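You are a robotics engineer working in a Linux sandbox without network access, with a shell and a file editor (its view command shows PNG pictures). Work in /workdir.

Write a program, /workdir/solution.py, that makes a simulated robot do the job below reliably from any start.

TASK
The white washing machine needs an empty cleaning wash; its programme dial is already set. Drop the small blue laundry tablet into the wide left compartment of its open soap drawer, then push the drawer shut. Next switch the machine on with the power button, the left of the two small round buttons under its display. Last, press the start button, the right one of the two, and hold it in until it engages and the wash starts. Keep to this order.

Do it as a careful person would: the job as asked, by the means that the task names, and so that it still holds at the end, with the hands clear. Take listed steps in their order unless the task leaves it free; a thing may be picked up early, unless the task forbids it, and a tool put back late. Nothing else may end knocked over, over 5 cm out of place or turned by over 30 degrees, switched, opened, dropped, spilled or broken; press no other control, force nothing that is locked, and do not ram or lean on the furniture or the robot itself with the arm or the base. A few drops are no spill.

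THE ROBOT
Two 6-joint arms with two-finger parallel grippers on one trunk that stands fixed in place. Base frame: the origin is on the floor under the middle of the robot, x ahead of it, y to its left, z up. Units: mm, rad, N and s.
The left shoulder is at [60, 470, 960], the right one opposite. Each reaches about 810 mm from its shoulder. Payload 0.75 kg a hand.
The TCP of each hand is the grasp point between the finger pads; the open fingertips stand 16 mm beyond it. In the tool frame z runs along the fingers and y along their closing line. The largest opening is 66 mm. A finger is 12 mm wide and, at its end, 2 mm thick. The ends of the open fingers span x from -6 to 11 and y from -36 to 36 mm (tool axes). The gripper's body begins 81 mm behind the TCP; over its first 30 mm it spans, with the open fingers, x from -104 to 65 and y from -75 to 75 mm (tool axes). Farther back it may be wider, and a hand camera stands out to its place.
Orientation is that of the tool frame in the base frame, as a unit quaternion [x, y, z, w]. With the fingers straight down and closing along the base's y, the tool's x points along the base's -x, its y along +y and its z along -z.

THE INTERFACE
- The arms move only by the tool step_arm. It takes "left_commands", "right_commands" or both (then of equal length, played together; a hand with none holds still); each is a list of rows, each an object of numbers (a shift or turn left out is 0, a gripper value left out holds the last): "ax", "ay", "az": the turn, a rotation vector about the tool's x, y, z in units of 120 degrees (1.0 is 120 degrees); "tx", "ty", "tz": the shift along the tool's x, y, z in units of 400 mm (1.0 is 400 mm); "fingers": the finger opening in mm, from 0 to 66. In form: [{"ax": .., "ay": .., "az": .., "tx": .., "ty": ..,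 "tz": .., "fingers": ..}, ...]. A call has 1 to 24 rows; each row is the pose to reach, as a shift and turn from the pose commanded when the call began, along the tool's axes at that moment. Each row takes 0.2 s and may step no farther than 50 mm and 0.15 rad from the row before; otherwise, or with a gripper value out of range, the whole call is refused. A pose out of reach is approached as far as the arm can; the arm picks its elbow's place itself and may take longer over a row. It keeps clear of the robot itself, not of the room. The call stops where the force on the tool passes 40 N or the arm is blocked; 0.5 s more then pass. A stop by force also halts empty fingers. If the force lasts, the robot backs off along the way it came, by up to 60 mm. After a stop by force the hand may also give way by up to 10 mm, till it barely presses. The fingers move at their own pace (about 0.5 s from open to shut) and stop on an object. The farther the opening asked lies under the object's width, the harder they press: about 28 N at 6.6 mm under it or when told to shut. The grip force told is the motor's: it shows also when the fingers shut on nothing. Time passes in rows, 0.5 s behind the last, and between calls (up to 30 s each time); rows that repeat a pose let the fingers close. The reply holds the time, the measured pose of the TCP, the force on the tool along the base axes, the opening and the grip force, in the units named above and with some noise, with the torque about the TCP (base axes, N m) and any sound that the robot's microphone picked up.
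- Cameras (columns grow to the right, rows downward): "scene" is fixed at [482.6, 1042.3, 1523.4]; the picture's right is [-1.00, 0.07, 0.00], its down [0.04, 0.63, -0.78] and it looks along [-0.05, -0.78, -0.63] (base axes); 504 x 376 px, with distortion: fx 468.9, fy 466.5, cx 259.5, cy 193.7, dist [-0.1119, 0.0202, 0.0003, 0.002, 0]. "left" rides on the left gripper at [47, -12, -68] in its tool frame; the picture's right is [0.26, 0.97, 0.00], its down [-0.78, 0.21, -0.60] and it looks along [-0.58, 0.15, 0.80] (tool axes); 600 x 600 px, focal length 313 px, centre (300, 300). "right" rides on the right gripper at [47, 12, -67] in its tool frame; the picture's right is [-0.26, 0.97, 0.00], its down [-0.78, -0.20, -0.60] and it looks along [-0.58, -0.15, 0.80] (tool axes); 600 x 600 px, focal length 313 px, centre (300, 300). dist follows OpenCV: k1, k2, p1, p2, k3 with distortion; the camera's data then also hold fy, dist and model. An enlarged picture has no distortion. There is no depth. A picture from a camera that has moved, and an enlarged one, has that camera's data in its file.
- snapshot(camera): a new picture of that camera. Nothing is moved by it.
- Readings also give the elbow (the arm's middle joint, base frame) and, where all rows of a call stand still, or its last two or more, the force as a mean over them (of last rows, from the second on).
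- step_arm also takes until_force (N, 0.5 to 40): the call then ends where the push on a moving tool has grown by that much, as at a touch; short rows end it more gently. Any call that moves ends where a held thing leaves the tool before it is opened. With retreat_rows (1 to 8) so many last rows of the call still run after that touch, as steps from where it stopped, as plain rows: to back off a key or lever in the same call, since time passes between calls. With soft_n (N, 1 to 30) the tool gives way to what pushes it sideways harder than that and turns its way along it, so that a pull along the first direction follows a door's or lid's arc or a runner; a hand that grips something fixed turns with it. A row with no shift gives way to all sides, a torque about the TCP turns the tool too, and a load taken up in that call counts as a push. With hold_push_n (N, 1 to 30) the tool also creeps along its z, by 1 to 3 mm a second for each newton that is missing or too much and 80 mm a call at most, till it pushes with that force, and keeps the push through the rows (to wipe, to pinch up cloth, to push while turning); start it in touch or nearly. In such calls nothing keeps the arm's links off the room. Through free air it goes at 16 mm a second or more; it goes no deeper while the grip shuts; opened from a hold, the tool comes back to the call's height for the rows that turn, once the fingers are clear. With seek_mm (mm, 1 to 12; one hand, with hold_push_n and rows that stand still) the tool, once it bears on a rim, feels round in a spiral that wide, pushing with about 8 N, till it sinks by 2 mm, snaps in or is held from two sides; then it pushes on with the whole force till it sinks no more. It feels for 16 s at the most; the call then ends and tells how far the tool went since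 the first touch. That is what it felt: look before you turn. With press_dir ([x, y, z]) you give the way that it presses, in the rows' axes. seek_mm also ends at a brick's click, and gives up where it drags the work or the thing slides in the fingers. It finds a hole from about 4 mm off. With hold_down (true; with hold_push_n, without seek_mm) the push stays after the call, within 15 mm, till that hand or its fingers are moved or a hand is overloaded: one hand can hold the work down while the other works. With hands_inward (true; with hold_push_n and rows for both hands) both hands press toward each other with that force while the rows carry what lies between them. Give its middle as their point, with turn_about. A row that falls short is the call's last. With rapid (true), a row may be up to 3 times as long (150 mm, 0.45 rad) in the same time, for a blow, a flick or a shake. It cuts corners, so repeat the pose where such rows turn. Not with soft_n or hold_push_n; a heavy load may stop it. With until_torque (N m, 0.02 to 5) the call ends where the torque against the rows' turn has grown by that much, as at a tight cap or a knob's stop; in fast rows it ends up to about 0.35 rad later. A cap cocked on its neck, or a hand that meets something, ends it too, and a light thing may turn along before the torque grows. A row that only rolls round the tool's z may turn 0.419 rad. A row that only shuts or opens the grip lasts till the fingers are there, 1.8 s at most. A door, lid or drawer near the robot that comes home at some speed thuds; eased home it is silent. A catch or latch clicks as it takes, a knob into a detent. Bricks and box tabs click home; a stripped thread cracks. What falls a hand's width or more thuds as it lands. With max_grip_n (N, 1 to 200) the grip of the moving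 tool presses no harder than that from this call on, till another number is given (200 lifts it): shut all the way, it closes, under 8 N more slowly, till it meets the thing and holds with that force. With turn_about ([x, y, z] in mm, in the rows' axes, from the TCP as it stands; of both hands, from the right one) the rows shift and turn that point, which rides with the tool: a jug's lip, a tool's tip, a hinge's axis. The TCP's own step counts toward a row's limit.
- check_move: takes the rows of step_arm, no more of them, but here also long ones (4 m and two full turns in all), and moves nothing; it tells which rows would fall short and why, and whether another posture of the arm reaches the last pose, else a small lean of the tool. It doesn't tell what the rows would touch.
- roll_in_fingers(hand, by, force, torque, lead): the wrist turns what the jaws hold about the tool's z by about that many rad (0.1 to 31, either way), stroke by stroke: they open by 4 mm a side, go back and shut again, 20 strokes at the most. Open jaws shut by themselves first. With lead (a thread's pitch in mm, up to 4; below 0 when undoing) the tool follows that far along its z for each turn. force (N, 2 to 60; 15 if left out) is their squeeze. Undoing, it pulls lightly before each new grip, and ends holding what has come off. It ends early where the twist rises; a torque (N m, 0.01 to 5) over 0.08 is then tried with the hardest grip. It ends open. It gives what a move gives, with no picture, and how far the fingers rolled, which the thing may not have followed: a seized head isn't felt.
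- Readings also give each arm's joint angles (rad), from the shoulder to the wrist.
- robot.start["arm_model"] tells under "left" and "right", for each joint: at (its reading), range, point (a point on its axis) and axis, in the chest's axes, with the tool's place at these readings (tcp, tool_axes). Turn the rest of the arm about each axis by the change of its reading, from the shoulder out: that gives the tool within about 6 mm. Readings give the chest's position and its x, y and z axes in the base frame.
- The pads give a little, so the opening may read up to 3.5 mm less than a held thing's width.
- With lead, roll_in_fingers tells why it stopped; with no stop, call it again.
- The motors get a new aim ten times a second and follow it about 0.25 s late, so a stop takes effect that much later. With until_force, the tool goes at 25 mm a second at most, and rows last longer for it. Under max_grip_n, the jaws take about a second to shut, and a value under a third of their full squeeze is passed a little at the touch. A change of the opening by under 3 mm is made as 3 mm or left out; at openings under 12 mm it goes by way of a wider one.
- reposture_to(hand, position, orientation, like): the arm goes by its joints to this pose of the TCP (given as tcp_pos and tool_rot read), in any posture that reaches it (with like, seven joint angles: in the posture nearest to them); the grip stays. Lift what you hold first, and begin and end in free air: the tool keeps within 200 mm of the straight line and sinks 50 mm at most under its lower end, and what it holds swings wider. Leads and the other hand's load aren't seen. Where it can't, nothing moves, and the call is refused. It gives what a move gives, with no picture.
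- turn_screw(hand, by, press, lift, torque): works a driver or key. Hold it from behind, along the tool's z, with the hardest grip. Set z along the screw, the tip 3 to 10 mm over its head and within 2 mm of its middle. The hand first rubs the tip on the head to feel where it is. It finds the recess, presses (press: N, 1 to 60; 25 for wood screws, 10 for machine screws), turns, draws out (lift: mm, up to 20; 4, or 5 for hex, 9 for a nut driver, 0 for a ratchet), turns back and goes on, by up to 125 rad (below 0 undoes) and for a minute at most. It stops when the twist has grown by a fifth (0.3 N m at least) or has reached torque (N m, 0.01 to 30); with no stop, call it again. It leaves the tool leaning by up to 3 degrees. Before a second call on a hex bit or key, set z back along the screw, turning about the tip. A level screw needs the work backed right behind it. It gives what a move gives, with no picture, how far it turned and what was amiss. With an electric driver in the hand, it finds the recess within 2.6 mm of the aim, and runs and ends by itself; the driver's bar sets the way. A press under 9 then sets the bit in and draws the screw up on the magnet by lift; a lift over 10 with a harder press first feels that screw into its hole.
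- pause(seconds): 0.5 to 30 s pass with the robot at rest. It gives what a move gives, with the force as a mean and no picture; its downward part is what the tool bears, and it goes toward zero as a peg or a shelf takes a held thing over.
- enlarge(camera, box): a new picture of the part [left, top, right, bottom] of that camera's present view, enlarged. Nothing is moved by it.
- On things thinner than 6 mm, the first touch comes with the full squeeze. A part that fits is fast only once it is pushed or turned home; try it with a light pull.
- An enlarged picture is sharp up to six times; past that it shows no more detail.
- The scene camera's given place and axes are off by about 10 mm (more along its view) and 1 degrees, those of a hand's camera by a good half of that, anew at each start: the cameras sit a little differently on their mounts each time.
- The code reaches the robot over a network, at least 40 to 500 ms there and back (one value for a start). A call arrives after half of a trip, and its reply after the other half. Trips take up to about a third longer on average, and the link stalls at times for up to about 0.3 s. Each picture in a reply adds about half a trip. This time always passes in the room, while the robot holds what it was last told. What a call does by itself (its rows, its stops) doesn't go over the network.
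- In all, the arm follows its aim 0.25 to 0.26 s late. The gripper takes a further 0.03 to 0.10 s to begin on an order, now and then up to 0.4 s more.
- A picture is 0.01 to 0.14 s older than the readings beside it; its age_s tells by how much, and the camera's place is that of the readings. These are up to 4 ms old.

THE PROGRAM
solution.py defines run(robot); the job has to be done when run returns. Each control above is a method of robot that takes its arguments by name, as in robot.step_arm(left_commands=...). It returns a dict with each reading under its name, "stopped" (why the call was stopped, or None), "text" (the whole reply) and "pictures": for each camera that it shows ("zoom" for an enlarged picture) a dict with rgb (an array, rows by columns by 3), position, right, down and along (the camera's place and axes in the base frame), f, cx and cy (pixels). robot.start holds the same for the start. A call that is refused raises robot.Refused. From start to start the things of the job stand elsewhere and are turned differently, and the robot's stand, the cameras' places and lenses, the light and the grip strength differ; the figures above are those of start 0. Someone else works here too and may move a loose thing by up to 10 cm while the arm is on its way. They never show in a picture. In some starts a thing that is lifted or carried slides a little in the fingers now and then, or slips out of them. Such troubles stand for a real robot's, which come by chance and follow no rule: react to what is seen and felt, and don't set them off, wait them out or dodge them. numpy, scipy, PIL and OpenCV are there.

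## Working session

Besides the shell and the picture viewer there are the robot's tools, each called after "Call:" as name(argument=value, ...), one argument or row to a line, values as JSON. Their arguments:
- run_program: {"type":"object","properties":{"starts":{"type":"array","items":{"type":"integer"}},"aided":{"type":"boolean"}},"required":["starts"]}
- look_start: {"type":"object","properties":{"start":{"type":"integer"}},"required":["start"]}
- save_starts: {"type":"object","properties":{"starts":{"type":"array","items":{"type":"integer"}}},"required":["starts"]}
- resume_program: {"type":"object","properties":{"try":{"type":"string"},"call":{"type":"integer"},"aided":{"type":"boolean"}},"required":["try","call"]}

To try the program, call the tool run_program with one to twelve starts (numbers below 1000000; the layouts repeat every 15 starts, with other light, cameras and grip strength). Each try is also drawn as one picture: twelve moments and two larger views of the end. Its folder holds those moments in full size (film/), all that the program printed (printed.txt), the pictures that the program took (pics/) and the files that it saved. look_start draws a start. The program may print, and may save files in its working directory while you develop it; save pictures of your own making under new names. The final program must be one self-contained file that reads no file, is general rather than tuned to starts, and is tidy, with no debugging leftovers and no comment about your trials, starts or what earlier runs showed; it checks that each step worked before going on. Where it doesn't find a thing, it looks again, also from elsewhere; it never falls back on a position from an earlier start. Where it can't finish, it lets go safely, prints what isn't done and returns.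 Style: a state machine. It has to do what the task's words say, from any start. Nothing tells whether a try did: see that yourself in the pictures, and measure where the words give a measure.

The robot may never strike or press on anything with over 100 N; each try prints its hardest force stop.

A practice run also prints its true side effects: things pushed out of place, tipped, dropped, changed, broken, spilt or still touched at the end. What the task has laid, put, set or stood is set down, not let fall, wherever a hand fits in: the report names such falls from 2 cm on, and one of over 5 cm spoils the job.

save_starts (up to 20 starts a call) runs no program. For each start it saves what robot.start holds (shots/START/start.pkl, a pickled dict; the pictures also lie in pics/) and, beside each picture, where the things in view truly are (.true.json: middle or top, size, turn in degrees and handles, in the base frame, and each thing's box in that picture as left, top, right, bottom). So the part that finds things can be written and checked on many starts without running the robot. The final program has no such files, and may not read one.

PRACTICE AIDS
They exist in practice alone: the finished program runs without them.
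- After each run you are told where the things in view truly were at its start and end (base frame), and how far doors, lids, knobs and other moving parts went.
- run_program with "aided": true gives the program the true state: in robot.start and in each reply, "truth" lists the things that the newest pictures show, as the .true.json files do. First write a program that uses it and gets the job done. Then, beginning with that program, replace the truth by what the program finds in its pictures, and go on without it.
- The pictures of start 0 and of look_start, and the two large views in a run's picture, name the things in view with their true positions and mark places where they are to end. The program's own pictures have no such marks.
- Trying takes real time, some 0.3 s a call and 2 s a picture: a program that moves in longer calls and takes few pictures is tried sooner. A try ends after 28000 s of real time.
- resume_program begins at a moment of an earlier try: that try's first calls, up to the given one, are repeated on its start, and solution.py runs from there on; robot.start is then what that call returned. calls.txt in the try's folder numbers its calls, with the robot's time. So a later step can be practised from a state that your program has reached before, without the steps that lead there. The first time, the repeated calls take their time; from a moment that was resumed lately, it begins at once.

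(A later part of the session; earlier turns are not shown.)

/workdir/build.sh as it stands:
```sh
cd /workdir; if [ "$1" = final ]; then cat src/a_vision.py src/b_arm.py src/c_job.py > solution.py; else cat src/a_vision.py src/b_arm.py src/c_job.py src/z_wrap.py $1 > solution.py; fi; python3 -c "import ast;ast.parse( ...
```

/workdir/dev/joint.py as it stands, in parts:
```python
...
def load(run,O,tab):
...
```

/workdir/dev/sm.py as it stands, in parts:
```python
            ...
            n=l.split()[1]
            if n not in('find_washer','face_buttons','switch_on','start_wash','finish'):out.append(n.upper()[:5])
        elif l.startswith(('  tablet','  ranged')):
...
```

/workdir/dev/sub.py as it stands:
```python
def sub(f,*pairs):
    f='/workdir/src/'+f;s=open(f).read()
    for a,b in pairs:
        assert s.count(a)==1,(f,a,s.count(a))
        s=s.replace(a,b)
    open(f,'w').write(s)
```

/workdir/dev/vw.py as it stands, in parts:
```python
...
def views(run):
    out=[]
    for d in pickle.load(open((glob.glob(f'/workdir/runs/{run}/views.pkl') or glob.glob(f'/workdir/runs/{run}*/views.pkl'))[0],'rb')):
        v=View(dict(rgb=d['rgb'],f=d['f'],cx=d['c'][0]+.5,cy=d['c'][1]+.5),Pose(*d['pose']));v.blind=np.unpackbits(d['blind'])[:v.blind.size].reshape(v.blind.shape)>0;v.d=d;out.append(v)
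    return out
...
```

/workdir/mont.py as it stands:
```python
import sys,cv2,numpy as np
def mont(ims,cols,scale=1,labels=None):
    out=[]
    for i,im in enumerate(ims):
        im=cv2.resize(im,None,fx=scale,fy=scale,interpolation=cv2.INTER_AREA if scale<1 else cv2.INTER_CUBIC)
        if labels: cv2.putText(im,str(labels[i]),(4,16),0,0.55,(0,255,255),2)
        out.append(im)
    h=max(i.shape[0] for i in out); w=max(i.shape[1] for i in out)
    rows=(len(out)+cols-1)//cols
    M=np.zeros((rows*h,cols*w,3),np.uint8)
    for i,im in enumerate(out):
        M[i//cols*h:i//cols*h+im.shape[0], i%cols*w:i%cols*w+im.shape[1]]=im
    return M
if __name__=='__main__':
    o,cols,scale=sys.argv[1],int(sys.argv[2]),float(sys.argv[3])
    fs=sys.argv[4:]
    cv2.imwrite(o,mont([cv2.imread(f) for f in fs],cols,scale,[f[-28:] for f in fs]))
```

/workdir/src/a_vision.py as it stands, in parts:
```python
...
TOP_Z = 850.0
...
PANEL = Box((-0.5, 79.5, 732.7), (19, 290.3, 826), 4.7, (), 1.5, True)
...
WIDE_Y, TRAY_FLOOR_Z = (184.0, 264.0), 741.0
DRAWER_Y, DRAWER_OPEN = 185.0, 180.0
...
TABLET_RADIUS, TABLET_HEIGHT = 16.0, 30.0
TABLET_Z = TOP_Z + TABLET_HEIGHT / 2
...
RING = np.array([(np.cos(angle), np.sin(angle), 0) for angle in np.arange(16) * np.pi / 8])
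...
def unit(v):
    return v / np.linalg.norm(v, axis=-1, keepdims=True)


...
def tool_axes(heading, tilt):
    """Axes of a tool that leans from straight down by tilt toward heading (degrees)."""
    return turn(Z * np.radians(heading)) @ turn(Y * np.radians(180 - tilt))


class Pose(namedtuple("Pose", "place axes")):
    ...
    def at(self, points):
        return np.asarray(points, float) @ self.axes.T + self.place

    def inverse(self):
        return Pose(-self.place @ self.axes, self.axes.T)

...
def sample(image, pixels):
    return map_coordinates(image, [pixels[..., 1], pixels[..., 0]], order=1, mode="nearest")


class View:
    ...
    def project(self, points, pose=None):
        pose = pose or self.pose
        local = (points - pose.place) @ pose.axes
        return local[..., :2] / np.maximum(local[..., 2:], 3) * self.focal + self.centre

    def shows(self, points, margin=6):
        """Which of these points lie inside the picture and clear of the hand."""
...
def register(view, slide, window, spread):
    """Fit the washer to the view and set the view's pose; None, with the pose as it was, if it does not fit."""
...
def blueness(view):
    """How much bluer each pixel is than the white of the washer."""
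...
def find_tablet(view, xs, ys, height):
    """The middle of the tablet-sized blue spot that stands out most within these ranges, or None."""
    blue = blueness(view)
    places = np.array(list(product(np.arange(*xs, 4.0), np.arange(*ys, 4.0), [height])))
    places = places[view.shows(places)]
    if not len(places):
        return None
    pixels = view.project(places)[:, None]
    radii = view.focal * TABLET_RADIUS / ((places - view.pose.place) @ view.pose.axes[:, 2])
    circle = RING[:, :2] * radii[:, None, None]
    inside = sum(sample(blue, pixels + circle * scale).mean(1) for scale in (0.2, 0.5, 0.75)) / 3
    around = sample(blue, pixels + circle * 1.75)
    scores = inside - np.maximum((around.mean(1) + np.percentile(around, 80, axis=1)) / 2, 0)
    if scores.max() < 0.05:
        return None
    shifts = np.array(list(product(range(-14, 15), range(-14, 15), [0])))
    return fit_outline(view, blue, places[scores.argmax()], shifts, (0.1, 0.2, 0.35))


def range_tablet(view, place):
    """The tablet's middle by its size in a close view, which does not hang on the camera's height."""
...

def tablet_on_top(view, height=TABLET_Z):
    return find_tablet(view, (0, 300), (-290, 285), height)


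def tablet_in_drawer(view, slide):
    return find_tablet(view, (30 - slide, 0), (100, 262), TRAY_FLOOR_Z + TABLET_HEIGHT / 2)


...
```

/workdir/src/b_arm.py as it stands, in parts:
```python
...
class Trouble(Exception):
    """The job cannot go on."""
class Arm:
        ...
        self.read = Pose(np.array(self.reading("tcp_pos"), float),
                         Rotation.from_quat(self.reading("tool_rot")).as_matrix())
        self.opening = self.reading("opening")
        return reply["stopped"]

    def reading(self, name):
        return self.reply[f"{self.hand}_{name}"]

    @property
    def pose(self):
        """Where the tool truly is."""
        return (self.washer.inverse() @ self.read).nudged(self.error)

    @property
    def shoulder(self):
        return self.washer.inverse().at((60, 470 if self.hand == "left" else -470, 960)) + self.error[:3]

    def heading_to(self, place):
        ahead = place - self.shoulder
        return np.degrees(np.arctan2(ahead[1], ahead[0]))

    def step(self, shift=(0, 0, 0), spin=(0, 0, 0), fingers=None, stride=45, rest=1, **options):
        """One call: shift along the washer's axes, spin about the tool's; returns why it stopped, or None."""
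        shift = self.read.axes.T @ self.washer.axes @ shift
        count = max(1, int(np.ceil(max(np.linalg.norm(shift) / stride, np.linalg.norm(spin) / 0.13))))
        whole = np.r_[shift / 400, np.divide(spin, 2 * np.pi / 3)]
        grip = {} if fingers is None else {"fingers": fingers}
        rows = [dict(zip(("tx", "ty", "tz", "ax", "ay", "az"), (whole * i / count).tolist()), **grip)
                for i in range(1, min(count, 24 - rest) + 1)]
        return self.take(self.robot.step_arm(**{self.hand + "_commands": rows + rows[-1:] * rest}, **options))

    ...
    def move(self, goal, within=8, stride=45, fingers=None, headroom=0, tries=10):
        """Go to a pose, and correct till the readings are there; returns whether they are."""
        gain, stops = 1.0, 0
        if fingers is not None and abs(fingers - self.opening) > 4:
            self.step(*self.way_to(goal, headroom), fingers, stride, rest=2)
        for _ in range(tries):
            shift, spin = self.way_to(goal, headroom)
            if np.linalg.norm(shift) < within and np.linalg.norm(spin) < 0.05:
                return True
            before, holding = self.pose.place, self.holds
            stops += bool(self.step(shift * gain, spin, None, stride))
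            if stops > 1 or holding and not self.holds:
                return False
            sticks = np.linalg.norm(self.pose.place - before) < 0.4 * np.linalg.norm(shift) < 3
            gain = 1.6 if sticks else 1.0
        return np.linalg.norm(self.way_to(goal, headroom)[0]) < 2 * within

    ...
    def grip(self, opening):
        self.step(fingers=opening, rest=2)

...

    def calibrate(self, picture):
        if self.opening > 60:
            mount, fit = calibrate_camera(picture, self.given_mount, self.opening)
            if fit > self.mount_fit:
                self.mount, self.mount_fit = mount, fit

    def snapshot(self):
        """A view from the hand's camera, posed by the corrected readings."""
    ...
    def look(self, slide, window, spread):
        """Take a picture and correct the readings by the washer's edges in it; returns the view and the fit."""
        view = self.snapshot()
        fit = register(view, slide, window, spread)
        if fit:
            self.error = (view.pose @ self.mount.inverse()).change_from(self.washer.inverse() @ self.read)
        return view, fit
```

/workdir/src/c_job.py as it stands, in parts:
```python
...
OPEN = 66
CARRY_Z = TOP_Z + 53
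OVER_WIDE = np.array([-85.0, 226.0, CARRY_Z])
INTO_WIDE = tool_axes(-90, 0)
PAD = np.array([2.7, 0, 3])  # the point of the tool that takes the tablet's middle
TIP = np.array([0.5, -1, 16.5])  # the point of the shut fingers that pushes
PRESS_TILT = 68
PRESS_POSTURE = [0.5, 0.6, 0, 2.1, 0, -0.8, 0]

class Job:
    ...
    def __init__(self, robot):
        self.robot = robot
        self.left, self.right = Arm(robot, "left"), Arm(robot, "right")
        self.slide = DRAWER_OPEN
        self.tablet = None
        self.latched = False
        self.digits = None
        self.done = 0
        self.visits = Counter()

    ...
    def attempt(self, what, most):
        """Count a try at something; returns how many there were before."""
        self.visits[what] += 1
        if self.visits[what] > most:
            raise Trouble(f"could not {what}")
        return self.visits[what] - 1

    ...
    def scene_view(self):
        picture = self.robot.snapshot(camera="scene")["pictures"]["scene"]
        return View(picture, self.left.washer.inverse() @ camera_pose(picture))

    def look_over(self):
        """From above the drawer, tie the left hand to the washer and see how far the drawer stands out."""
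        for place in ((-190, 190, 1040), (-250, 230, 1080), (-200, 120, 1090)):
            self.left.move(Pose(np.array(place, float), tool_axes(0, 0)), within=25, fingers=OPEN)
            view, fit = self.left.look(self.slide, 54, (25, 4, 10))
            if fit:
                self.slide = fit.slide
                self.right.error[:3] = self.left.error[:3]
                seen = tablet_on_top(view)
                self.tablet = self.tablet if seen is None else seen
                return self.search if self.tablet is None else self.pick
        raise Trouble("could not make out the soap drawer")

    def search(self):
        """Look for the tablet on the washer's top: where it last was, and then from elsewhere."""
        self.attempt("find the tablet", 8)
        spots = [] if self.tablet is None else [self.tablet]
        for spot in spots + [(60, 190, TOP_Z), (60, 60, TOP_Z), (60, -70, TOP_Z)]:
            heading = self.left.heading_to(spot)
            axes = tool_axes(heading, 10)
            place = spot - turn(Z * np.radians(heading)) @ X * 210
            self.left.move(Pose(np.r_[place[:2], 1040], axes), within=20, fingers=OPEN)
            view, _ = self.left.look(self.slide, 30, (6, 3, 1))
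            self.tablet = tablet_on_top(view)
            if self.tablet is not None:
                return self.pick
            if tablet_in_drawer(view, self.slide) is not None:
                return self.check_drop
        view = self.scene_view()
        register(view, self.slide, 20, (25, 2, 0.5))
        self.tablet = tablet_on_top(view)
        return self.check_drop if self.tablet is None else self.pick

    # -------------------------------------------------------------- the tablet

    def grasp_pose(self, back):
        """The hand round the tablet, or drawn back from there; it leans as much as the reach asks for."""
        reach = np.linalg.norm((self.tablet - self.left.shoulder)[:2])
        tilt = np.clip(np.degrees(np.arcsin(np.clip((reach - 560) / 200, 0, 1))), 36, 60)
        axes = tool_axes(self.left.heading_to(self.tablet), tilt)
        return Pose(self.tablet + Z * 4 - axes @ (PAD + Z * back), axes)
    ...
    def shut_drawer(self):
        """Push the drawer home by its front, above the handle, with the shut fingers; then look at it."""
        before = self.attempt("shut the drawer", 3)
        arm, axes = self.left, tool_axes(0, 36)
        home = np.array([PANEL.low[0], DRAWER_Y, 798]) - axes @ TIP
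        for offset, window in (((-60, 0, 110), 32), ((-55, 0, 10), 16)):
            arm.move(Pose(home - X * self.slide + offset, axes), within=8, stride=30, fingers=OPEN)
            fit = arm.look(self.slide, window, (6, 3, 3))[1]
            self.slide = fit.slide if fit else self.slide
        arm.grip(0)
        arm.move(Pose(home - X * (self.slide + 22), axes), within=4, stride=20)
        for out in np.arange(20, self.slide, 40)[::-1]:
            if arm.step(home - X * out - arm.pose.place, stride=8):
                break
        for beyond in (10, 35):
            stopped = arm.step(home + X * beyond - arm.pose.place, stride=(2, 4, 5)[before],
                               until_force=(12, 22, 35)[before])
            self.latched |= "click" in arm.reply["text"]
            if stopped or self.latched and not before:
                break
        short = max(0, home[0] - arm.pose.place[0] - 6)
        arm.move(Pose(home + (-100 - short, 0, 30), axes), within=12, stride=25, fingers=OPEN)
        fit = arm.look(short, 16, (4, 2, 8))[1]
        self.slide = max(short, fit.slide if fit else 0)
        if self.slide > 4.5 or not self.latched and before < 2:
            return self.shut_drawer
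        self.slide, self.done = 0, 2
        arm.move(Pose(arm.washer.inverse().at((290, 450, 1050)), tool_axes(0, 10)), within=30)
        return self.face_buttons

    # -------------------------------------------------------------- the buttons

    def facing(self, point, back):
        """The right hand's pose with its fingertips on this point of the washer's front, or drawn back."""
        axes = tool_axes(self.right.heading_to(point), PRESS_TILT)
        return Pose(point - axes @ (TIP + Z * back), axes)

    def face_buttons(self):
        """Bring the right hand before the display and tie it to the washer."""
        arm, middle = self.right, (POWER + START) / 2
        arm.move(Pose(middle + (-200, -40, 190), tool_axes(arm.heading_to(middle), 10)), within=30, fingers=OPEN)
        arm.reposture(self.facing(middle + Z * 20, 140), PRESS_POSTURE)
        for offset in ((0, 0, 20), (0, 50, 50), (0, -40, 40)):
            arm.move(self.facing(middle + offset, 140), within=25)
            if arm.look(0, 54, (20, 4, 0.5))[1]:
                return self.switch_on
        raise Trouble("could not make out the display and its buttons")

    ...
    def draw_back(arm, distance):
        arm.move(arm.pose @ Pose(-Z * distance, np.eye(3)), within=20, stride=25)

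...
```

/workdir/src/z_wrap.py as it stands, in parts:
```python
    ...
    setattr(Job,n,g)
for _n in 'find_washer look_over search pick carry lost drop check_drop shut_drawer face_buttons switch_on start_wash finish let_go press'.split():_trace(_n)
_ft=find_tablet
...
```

```bash
cd /workdir; awk '/STATE shut/{f=1} /STATE face/{f=0} f' runs/011_start27/trace.txt | cut -c1-220 | grep -B2 -A2 stopped | cut -c1-200; echo; awk '/STATE pick/{f=1} /STATE drop/{f=0} f' runs/011_start33/trace.txt | cut -c1-400; echo;  awk '/STATE pick/{f=1} /STATE drop/{f=0} f' runs/011_start12/trace.txt | cut -c1-200; awk '/STATE look_over/{f=1} /STATE carry/{f=0} f' runs/011_start18/trace.txt | cut -c1-150
```

```text
  #45 step l t=70.0 n=7 d=40.5 [-69.9 185.  810.4] F [-17.6  11.5   4.1] op 0.0 26.1  
  #46 step l t=72.1 n=7 d=40.1 [-30.6 185.  810.9] F [-17.3  11.1   4.3] op 0.0 25.3  
  #47 step l t=74.7 n=17 d=30.8 [-16.8 184.9 810.9] F [ 5.  -3.6  1.1] op 0.0 25.6 stopped in row 10 (left hand): the force on the tool changed by as much as was asked; the  
  #48 step l t=76.5 n=6 d=98.9 [-110.5  190.5  831.9] F [ 15.1 -11.4  -6.7] op 65.7 0.1  
  fit (214, 0.82, 5.3) [-1.3 -1.6 -1.2 -0.1 -1.1 -0.3]
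--
  #57 step l t=87.9 n=3 d=33.2 [-40.2 184.1 808.2] F [-16.8  10.4   3.7] op 0.0 25.8  
  #58 step l t=89.1 n=2 d=4.9 [-37.3 186.2 809.8] F [-5.9  2.6  3.9] op 0.0 25.7  
  #59 step l t=91.3 n=11 d=37.5 [-17.7 185.4 809.3] F [13.2 -9.3 -1.6] op 0.0 25.3 stopped in row 8 (left hand): the force on the tool changed by as much as was asked; the c 
  #60 step l t=93.2 n=6 d=99.4 [-112.1  189.5  834.8] F [ 15.1 -11.   -6.5] op 65.7 0.0  
  fit (207, 0.8, 5.3) [-1.1 -0.5 -2.1  0.3 -0.5  0.2]
--
  #68 step l t=103.2 n=3 d=33.8 [-41.9 185.6 807.8] F [-17.6  12.2   3.8] op 0.0 25.5  
  #69 step l t=104.2 n=2 d=6.7 [-36.  185.3 811.2] F [-17.2  10.4   3.5] op 0.0 25.5  
  #70 step l t=106.5 n=9 d=36.3 [-13.8 182.6 808.9] F [ 9.8 -8.6  1.3] op 0.0 0.1 stopped in row 8 (left hand): the force on the tool passed its limit at 40 N (the readings heard: click
  #71 step l t=108.5 n=7 d=101.5 [-108.8  190.3  831.7] F [ 15.8 -10.5  -6.9] op 66.0 0.0  
  fit (205, 0.8, 1.6) [-0.5  0.7 -1.4 -0.  -0.2  0.1]

STATE pick
  #5 step l t=10.9 n=11 d=126.4 [-101.3  146.5 1000.4] F [-1.9 -2.9  2.9] op 66.0 0.1  left hand out of reach, approached as far as the arm can: row 10 (row 10: the arm can't take that pose from this posture; short by 5.0 mm and 0.052 rad)
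  #6 step l t=12.2 n=2 d=25.6 [-99.5 143.5 973.8] F [1.9 0.8 3. ] op 66.0 0.1  
  tablet [-10.  36. 865.]
  ranged [  5.6  21.1 853.9]
  #8 step l t=15.2 n=4 d=87.8 [-58.9  85.5 924.4] F [-12.4  13.5   1.3] op 66.0 0.0  
  #9 step l t=16.2 n=2 d=7.4 [-60.3  79.8 927.7] F [-10.3  13.    2.4] op 66.0 0.2  
  tablet [ 46.    5.  853.9]
  ranged [ 22.8  22.7 868.4]
  #11 step l t=18.4 n=4 d=68.6 [ -8.5  46.1 897.4] F [-9.8 13.   8.7] op 66.0 0.0  
  tablet [ 21.   25.  868.4]
  ranged [ 24.7  22.9 867.2]
  #13 step l t=20.8 n=5 d=45.8 [ 25.7  23.1 875.5] F [-14.   18.    5.4] op 66.0 0.0  
  #14 step l t=22.2 n=3 d=0.0 [ 26.5  23.2 875.7] F [-9.5  8.8  5. ] op 28.4 32.8  
STATE carry
  #15 step l t=23.4 n=3 d=29.0 [ 18.4  29.7 875.7] F [ 14.8 -18.7  -9.5] op 28.4 32.3  
  #16 step l t=24.6 n=3 d=27.3 [ 18.9  30.9 898.2] F [ 14.4 -16.7  -8.8] op 28.4 32.9  
  #17 step l t=25.7 n=2 d=12.2 [ 27.5  28.1 920.3] F [-12.6  10.9  -2.7] op 28.4 33.0  
  #18 step l t=28.1 n=9 d=198.0 [ 32.8 224.7 908.3] F [ 20.8 -11.3  -5.3] op 28.4 32.9  
  #19 step l t=29.9 n=6 d=117.8 [-84.8 229.6 913. ] F [ 17.5 -10.   -4.2] op 28.4 32.8  
  #20 step l t=32.7 n=11 d=3.6 [-85.7 225.9 928.2] F [-19.3  12.8  -3.4] op 28.4 32.7  

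STATE pick
  #5 step l t=11.7 n=9 d=115.2 [-77.3 185.4 997.2] F [11.1 -7.2  2.3] op 66.0 0.0  
  #6 step l t=12.7 n=2 d=12.7 [ -79.5  188.3 1004.2] F [ 18.4 -10.    1.1] op 66.0 0.1  
  tablet [ 46. 121. 865.]
  ranged [ 52.3 117.9 860.2]
  #8 step l t=15.0 n=5 d=92.0 [-23.3 159.  957.7] F [-16.2   8.2   0.2] op 66.0 0.1  
  #9 step l t=16.0 n=2 d=17.0 [-19.7 156.9 941.3] F [-17.9  10.   -0.3] op 66.0 0.0  
  tablet [ 52.  117.  860.2]
  ranged [ 51.9 117.1 859.9]
  #11 step l t=18.3 n=4 d=64.9 [ 22.6 132.4 899.2] F [-21.3  10.8   1.3] op 66.0 0.0  
  tablet [ 53.  117.  859.9]
  ranged [ 52.7 116.5 859.7]
  #13 step l t=20.7 n=5 d=46.2 [ 52.7 115.6 867.6] F [-26.6  14.3   2.7] op 66.0 0.1  
  #14 step l t=22.5 n=3 d=0.0 [ 53.4 115.  867.7] F [-8.   4.5  3.3] op 29.1 33.1  
STATE carry
  #15 step l t=23.7 n=3 d=36.7 [ 44.5 119.4 874.9] F [ 27.8 -12.9  -5.8] op 29.1 33.2  
  #16 step l t=25.0 n=3 d=28.1 [ 43.6 120.5 902.7] F [ 29.  -15.2  -2.7] op 29.1 32.7  
  #17 step l t=26.8 n=6 d=105.5 [ 43.1 224.  899.6] F [ 9.1 -4.2 -7.4] op 29.1 33.0  
  #18 step l t=28.8 n=7 d=128.1 [-82.1 228.8 911.1] F [19.6 -7.4 -3.2] op 29.1 33.4  
  #19 step l t=31.8 n=12 d=4.0 [-85.5 225.9 928. ] F [-26.3  12.5  -5.7] op 29.1 32.7  
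STATE look_over
  #3 step l t=7.3 n=4 d=110.2 [-188.8  187.1 1030.6] F [ 18.4 -15.    7.1] op 66.0 0.0  
  fit (336, 0.79, 183.6) [ 9.   7.7 -3.4  2.1  2.  -1. ]
  tablet [242.  -3. 865.]
STATE pick
  #5 step l t=13.0 n=11 d=301.1 [ 91.2  93.2 990.8] F [-24.1  14.9  -1. ] op 66.0 0.0  
  #6 step l t=14.3 n=2 d=18.5 [ 95.9  90.9 972.3] F [-24.7  15.8   0. ] op 66.0 0.1  
  tablet None
  #8 step l t=17.4 n=6 d=110.0 [  18.3  141.  1003.7] F [ 20.1 -14.7  -0.7] op 66.0 0.0  
  #9 step l t=18.7 n=2 d=24.4 [  15.1  143.  1027.8] F [11.4 -8.  -5.8] op 66.0 0.1  
STATE search
  #10 step l t=20.4 n=8 d=61.1 [  36.9  127.6 1056.2] F [-18.7  11.2  -6.6] op 66.0 0.0  left hand out of reach, approached as far as the arm can: row
  #11 step l t=21.4 n=5 d=36.9 [  37.3  127.5 1059.4] F [-16.8  11.1  -5.7] op 66.0 0.0  left hand out of reach, approached as far as the arm can: row
  #12 step l t=22.5 n=5 d=38.1 [  37.3  127.6 1059.5] F [-14.2   8.4  -3.6] op 66.0 0.0  left hand out of reach, approached as far as the arm can: row
  #13 step l t=23.6 n=5 d=38.2 [  37.2  127.7 1059.2] F [-2.7  0.6  0.9] op 66.0 0.0  left hand out of reach, approached as far as the arm can: row 1 
  #14 step l t=24.7 n=5 d=38.2 [  37.2  127.8 1058.9] F [-2.6  1.   0.8] op 66.0 0.1  left hand out of reach, approached as far as the arm can: row 1 
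  #15 step l t=25.7 n=5 d=38.0 [  37.2  128.2 1058.6] F [-3.   0.4 -0.4] op 66.0 0.1  left hand out of reach, approached as far as the arm can: row 1 
  #16 step l t=26.8 n=5 d=38.1 [  37.2  128.3 1058.4] F [-3.9  1.   1.2] op 66.0 0.1  left hand out of reach, approached as far as the arm can: row 1 
  #17 step l t=27.9 n=5 d=38.0 [  37.3  128.3 1058.1] F [-3.   1.3  0.3] op 66.0 0.1  left hand out of reach, approached as far as the arm can: row 1 
  #18 step l t=29.0 n=5 d=37.8 [  37.5  128.3 1057.9] F [-2.5  0.8  0. ] op 66.0 0.1  left hand out of reach, approached as far as the arm can: row 1 
  #19 step l t=30.1 n=5 d=37.6 [  37.5  128.4 1057.6] F [-3.5  1.9  0.7] op 66.0 0.0  left hand out of reach, approached as far as the arm can: row 1 
  fit (96, 0.83, 183.6) [ 2.5 16.4  1.1 -1.6 -0.6 -0.5]
  tablet None
  tablet None
  #21 step l t=33.6 n=6 d=221.0 [-119.7  286.8 1027.9] F [ 17.2 -10.8   3.1] op 66.0 0.1  
  fit (256, 0.81, 182.7) [-1.3 -2.8 -0.3 -1.3  0.4  0.4]
  tablet None
  tablet None
  #23 step l t=36.8 n=4 d=98.7 [-112.5  189.8 1053.4] F [-18.4  15.4 -10.8] op 66.0 0.1  
  fit (234, 0.81, 182.3) [ 1.5  4.5 -1.7 -0.   0.2 -0.1]
  tablet [ 32.  36. 865.]
STATE pick
  #25 step l t=40.7 n=8 d=88.7 [-97.  148.6 973.9] F [ 7.5 -8.2 -0.1] op 66.0 0.1  left hand out of reach, approached as far as the arm can: row 7 (ro
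  tablet [ 18.  18. 865.]
  ranged [ 14.1  21.7 867.6]
  #27 step l t=43.7 n=4 d=86.2 [-57.   84.3 943.5] F [-9.1 11.4  4. ] op 66.0 0.1  
  #28 step l t=45.0 n=2 d=7.3 [-56.2  81.4 938.1] F [-10.4  14.    2. ] op 66.0 0.0  
  tablet [ 15.   27.  867.6]
  ranged [ 20.7  23.2 864.8]
  #30 step l t=48.0 n=4 d=71.4 [-10.2  49.1 893.9] F [-10.   14.8   7.7] op 66.0 0.0  
  tablet [ 24.   24.  864.8]
  ranged [ 22.8  25.2 864.9]
  #32 step l t=51.2 n=5 d=45.4 [ 22.9  25.3 872.2] F [-17.7  18.5   4.3] op 66.0 0.1  
  #33 step l t=53.0 n=3 d=0.0 [ 24.4  25.7 871.9] F [-5.9  5.8  4.5] op 28.8 32.9  
```

```bash
cd /workdir; cat > dev/t4.py <<'E'
import sys,json;sys.path.insert(0,'/workdir/dev')
from vw import *
TR={}
for s in range(15):
    T={t['name']:t for t in json.load(open(glob.glob(f'/workdir/shots/{s}/pics/*scene*.true.json')[0]))['things']}
    h=np.array(T['washer soap drawer']['handles'][0]);TR[s]=np.array(T['laundry tablet']['centre'])-np.r_[h[:2]-(-204,185),0]
def cands(view,height):
    blue = blueness(view)
    places = np.array(list(product(np.arange(0,300, 4.0), np.arange(-290,285, 4.0), [height])))
    places = places[view.shows(places)]
    pixels = view.project(places)[:, None]
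    radii = view.focal * TABLET_RADIUS / ((places - view.pose.place) @ view.pose.axes[:, 2])
    circle = RING[:, :2] * radii[:, None, None]
    def ins(im):return sum(sample(im, pixels + circle * scale).mean(1) for scale in (0.2, 0.5, 0.75)) / 3
    inside = ins(blue)
    around = sample(blue, pixels + circle * 1.75)
    scores = inside - np.maximum((around.mean(1) + np.percentile(around, 80, axis=1)) / 2, 0)
    ar=sample(view.shade, pixels + circle * 1.75)
    dark=np.median(ar,axis=1)-ins(view.shade)
    return places,scores,inside,dark,np.percentile(ar,25,axis=1)-ins(view.shade)
rows=[];ims=[]
for run in sorted(glob.glob('/workdir/runs/01*')+glob.glob('/workdir/runs/009*')):
    s=int(run.split('start')[1])%15
    for i,v in enumerate(views(run.split('/')[-1])):
        if 'targs' in v.d and v.d['targs'][2]>800:
            p,sc,ins,dk,dk2=cands(v,v.d['targs'][2]);near=np.linalg.norm((p-TR[s])[:,:2],axis=1)<55
            for kind,m in (('T',near),('F',~near)):
                if m.any():
                    k=np.where(m,sc,-9).argmax();rows.append((kind,run[14:],i,v.rgb.shape[0],p[k][:2],sc[k],ins[k],dk[k],dk2[k],bool(v.shows(TR[s][None].astype(float))[0])))
                    if kind=='F' and sc[k]>.04:
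                        im=v.rgb[...,::-1].copy();cv2.circle(im,tuple(v.project(p[k]).astype(int)),18,(0,0,255),2);ims.append(im)
f=lambda r:print(*r[:5],*[round(float(x),3) for x in r[5:9]],r[9])
print('weak true');[f(r) for r in sorted([r for r in rows if r[0]=='T' and r[9]],key=lambda r:r[5])[:14]]
print('pale true');[f(r) for r in sorted([r for r in rows if r[0]=='T' and r[9]],key=lambda r:r[8])[:8]]
print('strong false');[f(r) for r in sorted([r for r in rows if r[0]=='F'],key=lambda r:-r[5])[:14]]
print(np.percentile([r[5] for r in rows if r[0]=='T' and r[9]],[10,50,90]))
cv2.imwrite('/workdir/tmp/m.png',mont(ims[:8],4,.6,list(range(len(ims)))))
E
python3 dev/t4.py
```

```text
weak true
T 010_start11 10 600 [ 28. 106.] 0.082 0.082 0.368 0.03 True
T 010_start11 9 600 [ 28. 110.] 0.095 0.095 0.08 -0.076 True
T 010_start6 10 600 [ 56. 150.] 0.101 0.101 0.287 -0.026 True
T 009_start3 10 600 [40. 34.] 0.101 0.101 0.29 0.13 True
T 010_start11 6 600 [ 28. 110.] 0.101 0.101 0.169 0.036 True
T 010_start14 6 600 [ 56. 150.] 0.102 0.102 0.359 0.324 True
T 009_start3 52 600 [40. 30.] 0.102 0.102 0.286 0.139 True
T 010_start3 4 376 [36. 30.] 0.104 0.104 0.18 0.161 True
T 009_start3 4 376 [36. 30.] 0.104 0.104 0.18 0.161 True
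T 009_start3 28 600 [40. 34.] 0.104 0.104 0.297 0.115 True
T 009_start3 40 600 [40. 34.] 0.104 0.104 0.313 0.153 True
T 009_start3 46 600 [40. 30.] 0.106 0.106 0.27 0.153 True
T 010_start25 10 600 [ 36. 110.] 0.106 0.11 0.496 0.102 True
T 009_start3 22 600 [40. 30.] 0.107 0.107 0.266 0.127 True
pale true
T 010_start6 6 600 [ 52. 154.] 0.158 0.158 -0.018 -1.098 True
T 010_start9 6 600 [36. 86.] 0.161 0.162 0.201 -1.027 True
T 009_start10 4 376 [ 20. 114.] 0.132 0.132 -0.106 -0.314 True
T 010_start25 4 376 [ 44. 114.] 0.153 0.162 -0.024 -0.201 True
T 010_start8 9 600 [32. 82.] 0.166 0.167 -0.004 -0.125 True
T 010_start13 9 600 [ 52. 114.] 0.151 0.153 0.0 -0.114 True
T 010_start5 9 600 [96. 98.] 0.144 0.145 0.064 -0.098 True
T 009_start3 15 600 [40. 34.] 0.128 0.128 0.081 -0.097 True
strong false
F 011_start18 18 600 [ 76. -10.] 0.076 0.141 0.445 -0.001 True
F 011_start33 8 600 [ 72. -10.] 0.076 0.17 0.168 0.052 True
F 011_start42 9 600 [104. 102.] 0.071 0.125 0.087 -0.209 True
F 011_start22 9 600 [ 88. -30.] 0.069 0.166 0.174 -0.115 True
F 011_start33 9 600 [ 64. -14.] 0.069 0.141 0.419 -0.119 True
F 011_start12 9 600 [104.  98.] 0.055 0.124 0.17 -0.275 True
F 009_start2 8 600 [276. -14.] 0.052 0.052 0.011 -0.001 True
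F 011_start37 7 600 [ 92. -26.] 0.051 0.119 -0.107 -0.182 True
F 010_start7 8 600 [256. -10.] 0.051 0.051 0.014 0.001 True
F 011_start18 6 600 [256.  -6.] 0.051 0.051 -0.008 -0.679 False
F 011_start19 9 600 [80. 22.] 0.051 0.129 0.089 -0.272 True
F 010_start5 9 600 [280.   2.] 0.05 0.05 0.014 -0.002 True
F 011_start31 8 600 [272.  -2.] 0.05 0.05 0.019 -0.009 True
F 010_start8 8 600 [284. -10.] 0.049 0.049 0.004 -0.005 True
[0.1 0.1 0.2]
```

View /workdir/tmp/m.png

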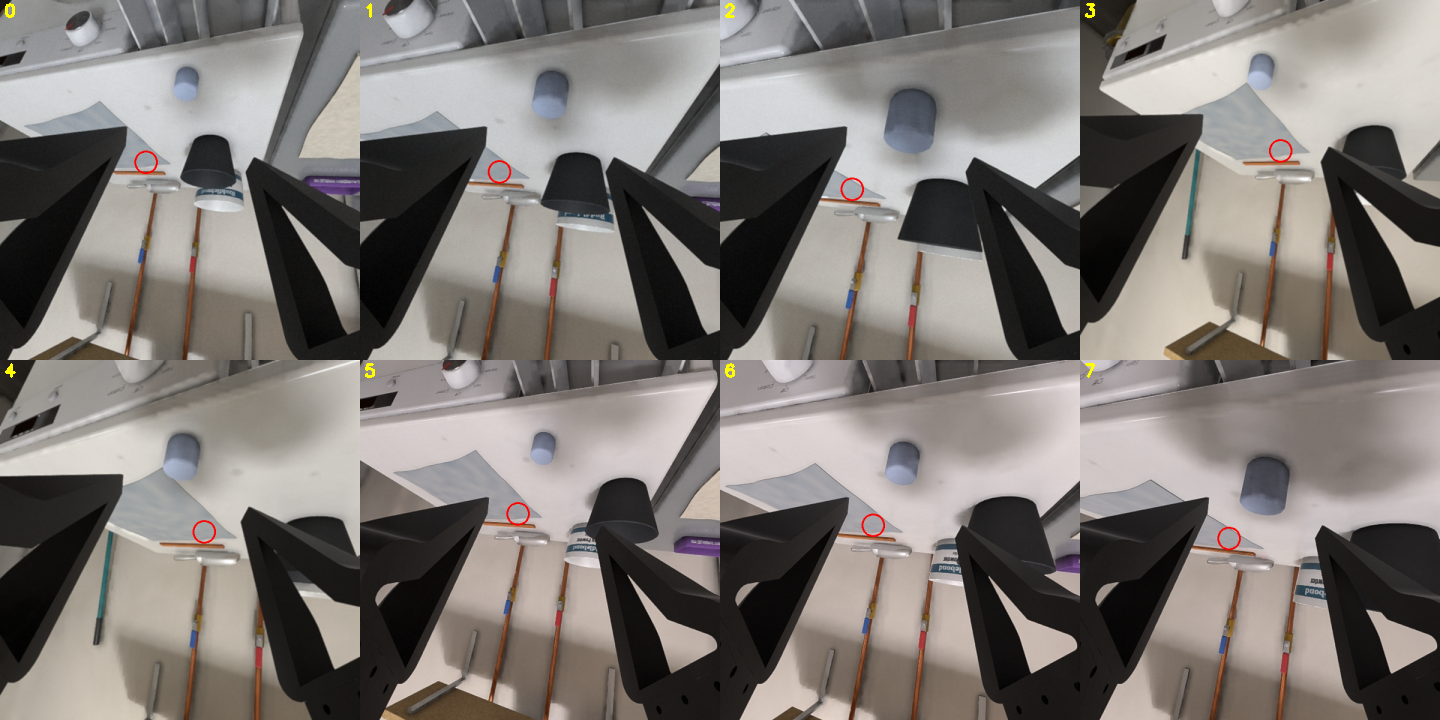

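```bash
cd /workdir; sed -i 's/np.arange(0,300, 4.0)/np.arange(0,220, 4.0)/; s/near=np.linalg.norm((p-TR\[s\])\[:,:2\],axis=1)<55/near=np.linalg.norm(unit(p-v.pose.place)-unit(TR[s]-v.pose.place),axis=1)*np.linalg.norm(TR[s]-v.pose.place)<45/; s/sc\[k\]>.04/sc[k]>.03/' dev/t4.py; python3 dev/t4.py | sed -n '/strong/,$p' | head -8;  awk '/STATE drop/{f=1} /STATE shut/{f=0} f' runs/011_start31/trace.txt | cut -c1-150; grep fit runs/011_start31/trace.txt | head -6; python3 dev/vw.py 011_start31 0.75 5 10 11 12
```

```text
strong false
F 010_start7 9 600 [216.   2.] 0.047 0.047 -0.008 -0.3 True
F 011_start18 16 600 [200.  -6.] 0.047 0.047 0.008 -0.066 True
F 011_start12 8 600 [216.  14.] 0.046 0.046 0.0 -0.053 True
F 009_start1 10 600 [216.  26.] 0.045 0.045 0.016 -0.004 True
F 011_start31 7 600 [ 72. -10.] 0.045 0.046 0.21 -0.918 True
F 011_start22 8 600 [188.  30.] 0.044 0.044 0.001 -0.257 True
F 010_start5 10 600 [80.  6.] 0.044 0.045 0.099 -1.046 True
STATE drop
  #20 step l t=37.3 n=3 d=22.1 [-84.4 225.4 907. ] F [-1.7  1.4  4.2] op 29.9 32.8  
  #21 step l t=38.5 n=2 d=4.1 [-85.3 225.6 902.2] F [-15.1   6.3  -1.1] op 29.9 33.3  
  fit (120, 0.61, 178.6) [ 7.8 -2.4  1.   0.9  0.5 -0.4]
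  #23 step l t=41.0 n=4 d=52.9 [-83.7 224.1 852. ] F [ 5.2 -3.1  5.3] op 29.9 33.0  
  fit None [0. 0. 0. 0. 0. 0.]
  #25 step l t=43.1 n=3 d=14.1 [-83.3 226.1 838.3] F [ 4.7 -2.8  5.3] op 29.9 32.6  
  #26 step l t=45.3 n=7 d=66.3 [-84.4 225.5 772. ] F [ 5.5 -3.1  4.6] op 29.9 33.2  
  #27 step l t=46.9 n=3 d=0.0 [-85.  225.8 771.3] F [-0.7  0.7  5.2] op 47.9 0.1  
  #28 step l t=49.3 n=8 d=131.7 [-89.5 229.5 875. ] F [-2.2  1.4 -7.9] op 47.9 0.0  
  #29 step l t=50.8 n=3 d=28.6 [-84.2 226.  903. ] F [-2.5  0.5 -8.9] op 47.9 0.0  
STATE check_drop
  #30 step l t=52.2 n=3 d=5.1 [-85.2 225.8 908.7] F [-2.6  0.9 -9.3] op 65.9 0.1  
  fit (316, 0.86, 181.2) [-2.2 -2.6 -1.1  0.   0.2  0.2]
  tablet [-88.2 246.  756. ]
  fit (194, 0.9, 179.9) [ -2.9 -13.7  -2.1   0.4  -0.1  -0. ]
  fit (194, 0.9, 179.9) [ -2.9 -13.7  -2.1   0.4  -0.1  -0. ]
  fit (195, 0.91, 179.8) [-43.7 -23.3  -1.4   0.4  -0.1   3.9]
  fit (196, 0.91, 180.0) [35.9 -0.9 -1.9  0.5 -0.2 -4. ]
  fit (370, 0.79, 186.9) [ -8.  -27.5  -3.7   2.3  -1.9  -1.5]
  fit (120, 0.61, 178.6) [ 7.8 -2.4  1.   0.9  0.5 -0.4]
```

View /workdir/tmp/m.png

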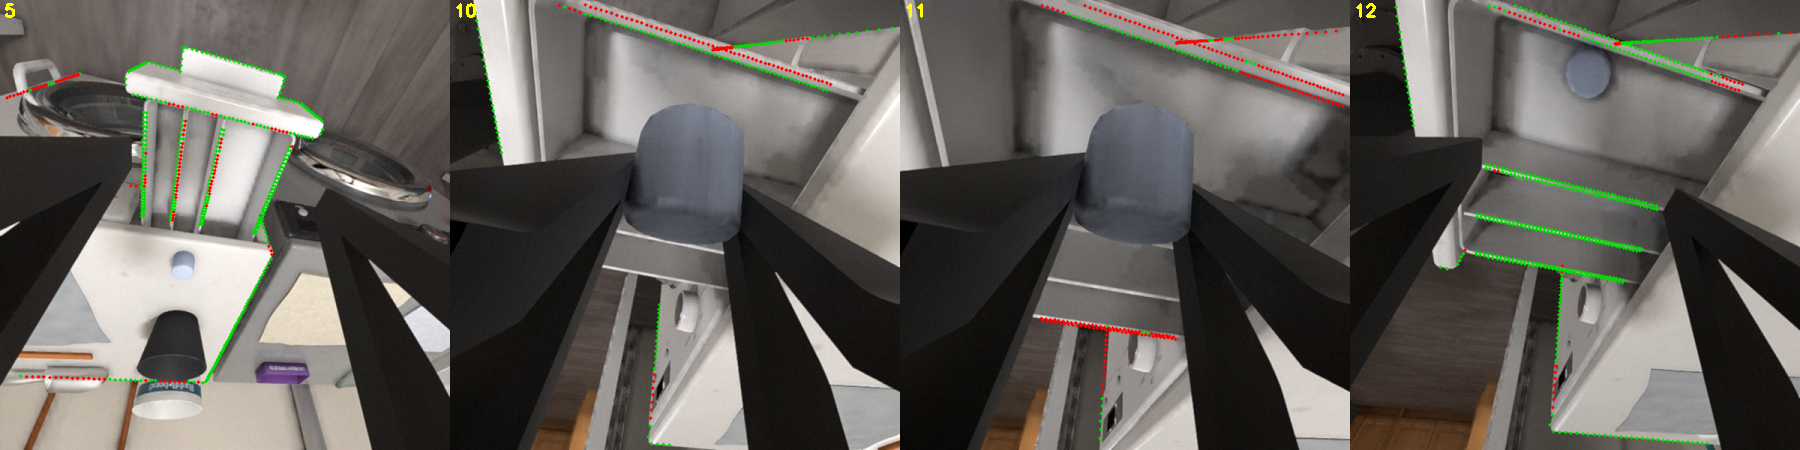

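```bash
cd /workdir; python3 - <<'E'
import sys;sys.path.insert(0,'dev')
from sub import sub
sub('a_vision.py',('''def tablet_on_top(view, height=TABLET_Z):
    return find_tablet(view, (0, 300), (-290, 285), height)''','''def tablet_on_top(view, height=TABLET_Z):
    return find_tablet(view, (-16, 210), (-290, 285), height)'''),
("scores.max() < 0.05","scores.max() < 0.055"))
sub('b_arm.py',('''            sticks = np.linalg.norm(self.pose.place - before) < 0.4 * np.linalg.norm(shift) < 3
            gain = 1.6 if sticks else 1.0
''','''            moved = np.linalg.norm(self.pose.place - before)
            if moved < 4 and "out of reach" in self.reply["text"]:
                break
            gain = 1.6 if moved < 0.4 * np.linalg.norm(shift) < 3 else 1.0
'''),
('''    def heading_to(self, place):
        ahead = place - self.shoulder
        return np.degrees(np.arctan2(ahead[1], ahead[0]))
''','''    def reach_to(self, place):
        return np.linalg.norm((place - self.shoulder)[:2])

    def axes_to(self, place, tilt):
        """Axes of the tool as it leans by tilt from the shoulder toward this place."""
        ahead = place - self.shoulder
        return tool_axes(np.degrees(np.arctan2(ahead[1], ahead[0])), tilt)
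'''),
('''    def calibrate(self, picture):''','''    @property
    def clicked(self):
        return "click" in self.reply["text"]

    def calibrate(self, picture):'''))
s=open('src/c_job.py').read()
a=s.index('    def look_over(self)');b=s.index('    # -------------------------------------------------------------- the buttons')
s=s[:a]+'''    def look_over(self):
        """From above the drawer, tie the left hand to the washer and see how far the drawer stands out."""
        for place in ((-190, 190, 1040), (-250, 230, 1080), (-200, 120, 1090)):
            self.left.move(Pose(np.array(place, float), tool_axes(0, 0)), within=25, fingers=OPEN)
            view, fit = self.left.look(self.slide, 54, (25, 4, 10))
            if fit:
                self.slide = fit.slide
                self.right.error[:3] = self.left.error[:3]
                seen = tablet_on_top(view)
                self.tablet = self.tablet if seen is None else seen
                return self.line_up
        raise Trouble("could not make out the soap drawer")

    def views_into_drawer(self):
        """Views of the open drawer from one place after another, each of which ties the left hand to it."""
        for offset in ((0, 0, 15), (0, -40, 30), (-20, -80, 40)):
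            self.left.move(Pose(OVER_WIDE + offset, INTO_WIDE), within=12, fingers=OPEN)
            view, fit = self.left.look(self.slide, 32, (7, 3, 4))
            if fit:
                self.slide = fit.slide
                yield view

    def line_up(self):
        """Measure the hand's error over the wide compartment while no tablet blocks the camera's view."""
        elsewhere = self.left.error
        if next(self.views_into_drawer(), None) is None:
            self.attempt("make out the wide compartment", 1)
            return self.look_over
        self.error_at_drawer, self.left.error = self.left.error, elsewhere
        return self.search if self.tablet is None else self.pick

    def search(self):
        """Look for the tablet on the washer's top: where it last was, and then from elsewhere."""
        self.attempt("find the tablet", 8)
        arm, spots = self.left, [] if self.tablet is None else [self.tablet]
        for spot in spots + [np.array([50, y, TABLET_Z]) for y in (190, 70, -50)]:
            axes = arm.axes_to(spot, 25)
            arm.move(Pose(spot - axes @ (50, 0, 250), axes), within=20, fingers=OPEN)
            view, _ = arm.look(self.slide, 30, (6, 3, 1))
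            self.tablet = tablet_on_top(view)
            if self.tablet is not None:
                return self.pick
        view = self.scene_view()
        register(view, self.slide, 20, (25, 2, 0.5))
        self.tablet = tablet_on_top(view)
        return self.check_drop if self.tablet is None else self.pick

    # -------------------------------------------------------------- the tablet

    def grasp_pose(self, arm, back):
        """The hand round the tablet, or drawn back from there; it leans as much as the reach asks for."""
        lean = np.degrees(np.arcsin(np.clip((arm.reach_to(self.tablet) - 560) / 200, 0, 1)))
        axes = arm.axes_to(self.tablet, np.clip(lean, LEAN, 60 if back < 150 else 45))
        return Pose(self.tablet + Z * 4 - axes @ (PAD + Z * back), axes)

    def sight_tablet(self, arm):
        """Where the tablet stands as this hand sees it from close by, or None."""
        view = arm.snapshot()
        seen = tablet_on_top(view, self.tablet[2])
        if seen is None:
            return None
        seen = range_tablet(view, seen)
        return np.r_[seen[:2], np.clip(seen[2], TABLET_Z - 18, TABLET_Z + 18)]

    def pick(self):
        """Close in on the tablet, looking again at each stop, and grip it."""
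        self.attempt("get hold of the tablet", 8)
        arm = self.left
        arm.move(self.grasp_pose(arm, 200), within=12, fingers=OPEN)
        for back, leeway in ((110, np.inf), (45, 25), (0, 14)):
            seen = self.sight_tablet(arm)
            if seen is None or np.linalg.norm(seen - self.tablet) > leeway:
                self.tablet = self.tablet if seen is None else seen
                self.draw_back(arm, 110)
                return self.search if seen is None else self.pick
            self.tablet = seen
            arrived = arm.move(self.grasp_pose(arm, back), within=6 if back else 2.5, stride=30 if back else 15)
        if arrived:
            arm.grip(0)
            if arm.holds and arm.opening > 25:
                arm.step(Z * 40 + 8 * unit(arm.shoulder - arm.pose.place), stride=20)
                return self.carry
            arm.grip(OPEN)
        self.draw_back(arm, 110)
        return self.search

    def carry(self):
        """Carry the tablet along the top and out over the wide compartment alone, and stand the hand upright."""
        self.attempt("carry the tablet to the drawer", 8)
        arm = self.left
        (x, y, _), axes = arm.pose
        inset = np.clip(x, 30, 45)
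        corner = np.array([inset, OVER_WIDE[1], CARRY_Z])
        lean = arm.axes_to(corner, LEAN)
        for goal in (Pose(np.array([x, y, CARRY_Z]), axes), Pose(np.array([inset, y, CARRY_Z]), axes),
                     Pose(corner, lean), Pose(OVER_WIDE, lean), Pose(OVER_WIDE, INTO_WIDE)):
            arrived = arm.holds and arm.move(goal, stride=25, headroom=20)
            if not arm.holds:
                return self.lost
            if not arrived:
                return self.carry
        return self.drop

    def lost(self):
        """The tablet has left the fingers: get clear of it and look where it went."""
        arm = self.left
        self.tablet = np.r_[arm.pose.place[:2], TABLET_Z]
        arm.move(Pose(arm.pose.place + Z * 60, arm.pose.axes), within=15, fingers=OPEN)
        return self.search if self.tablet[0] > -10 else self.check_drop

    def drop(self):
        """Lower the tablet to just over the floor of the wide compartment and let go."""
        arm = self.left
        arm.error = self.error_at_drawer
        for z in (TOP_Z, TOP_Z - 15, TRAY_FLOOR_Z + 31):
            if arm.holds:
                arm.move(Pose(np.r_[OVER_WIDE[:2], z], INTO_WIDE), within=4, stride=15, tries=5)
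        arm.grip(48)
        arm.move(Pose(np.r_[arm.pose.place[:2], CARRY_Z], INTO_WIDE), within=12, stride=20, headroom=20)
        return self.check_drop

    def check_drop(self):
        """Look into the drawer: the tablet has to lie in the wide compartment."""
        self.attempt("see the tablet in the drawer", 4)
        seen = None
        for view in self.views_into_drawer():
            seen = tablet_in_drawer(view, self.slide)
            if seen is not None and WIDE_Y[0] < seen[1] < WIDE_Y[1]:
                self.done = 1
                return self.face_drawer
        if seen is not None:
            raise Trouble("the tablet has fallen into a narrow compartment")
        self.tablet = None
        return self.search

    # -------------------------------------------------------------- the drawer

    def at_drawer(self, offset):
        """The left hand's pose with its fingertips on the drawer's front, above the handle, or beside there."""
        axes = tool_axes(0, LEAN)
        return Pose(DRAWER_FRONT - X * self.slide + offset - axes @ TIP, axes)

    def face_drawer(self):
        """Bring the left hand down before the drawer, lining it up by eye."""
        for offset, window in (((-60, 0, 110), 32), ((-55, 0, 10), 16)):
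            self.left.move(self.at_drawer(offset), within=8, stride=30, fingers=OPEN)
            fit = self.left.look(self.slide, window, (6, 3, 3))[1]
            self.slide = fit.slide if fit else self.slide
        return self.shut_drawer

    def shut_drawer(self):
        """Ease the drawer in with the shut fingers, press it home till its catch clicks, and look at it."""
        arm = self.left
        before = self.attempt("shut the drawer", 3)
        arm.grip(0)
        arm.move(self.at_drawer(-X * 22), within=4, stride=20)
        for out in np.arange(20, self.slide, 40)[::-1]:
            if arm.step(DRAWER_FRONT - X * out - arm.pose.at(TIP), stride=8):
                break
        for stride, force in DRAWER_PUSHES[before:before + 2]:
            arm.step(DRAWER_FRONT + X * 35 - arm.pose.at(TIP), stride=stride, until_force=force)
            self.latched |= arm.clicked
            if arm.clicked:
                break
        self.slide = max(0, DRAWER_FRONT[0] - arm.pose.at(TIP)[0] - 10)
        arm.move(self.at_drawer((-100, 0, 30)), within=12, stride=25, fingers=OPEN)
        fit = arm.look(self.slide, 16, (4, 2, 8))[1]
        self.slide = max(self.slide, fit.slide if fit else 0 if self.latched else 5)
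        if self.slide > (8 if self.latched else 3.5):
            return self.shut_drawer
        self.done = 2
        arm.move(Pose(arm.washer.inverse().at((290, 450, 1050)), tool_axes(0, 10)), within=30)
        return self.face_buttons

'''+s[b:]
open('src/c_job.py','w').write(s)
sub('c_job.py',("axes = tool_axes(self.right.heading_to(point), PRESS_TILT)","axes = self.right.axes_to(point, PRESS_TILT)"),
("tool_axes(arm.heading_to(middle), 10)","arm.axes_to(middle, 10)"),
('''"click" in arm.reply["text"]''','arm.clicked'),
("        self.latched = False\n","        self.error_at_drawer = None\n        self.latched = False\n"),
("PRESS_TILT = 68\n","""LEAN = 36
DRAWER_FRONT = np.array([PANEL.low[0], DRAWER_Y, 798])
DRAWER_PUSHES = ((3, 14), (5, 40), (7, None), (9, None))  # mm a row, and the force that ends the push
PRESS_TILT = 68
"""))
sub('b_arm.py',('''        grip = {} if fingers is None else {"fingers": fingers}
''','''        grip = {} if fingers is None else {"fingers": fingers}
        limit = {} if until_force is None else {"until_force": until_force}
'''),("rest=1, **options):","rest=1, until_force=None):"),("* rest}, **options))","* rest}, **limit))"))
sub('z_wrap.py',("look_over search","look_over line_up face_drawer search"))
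E
sed -i "s/'find_washer','face_buttons'/'find_washer','face_drawer','face_buttons'/" dev/sm.py
bash build.sh
```

```text
960 solution.py
```

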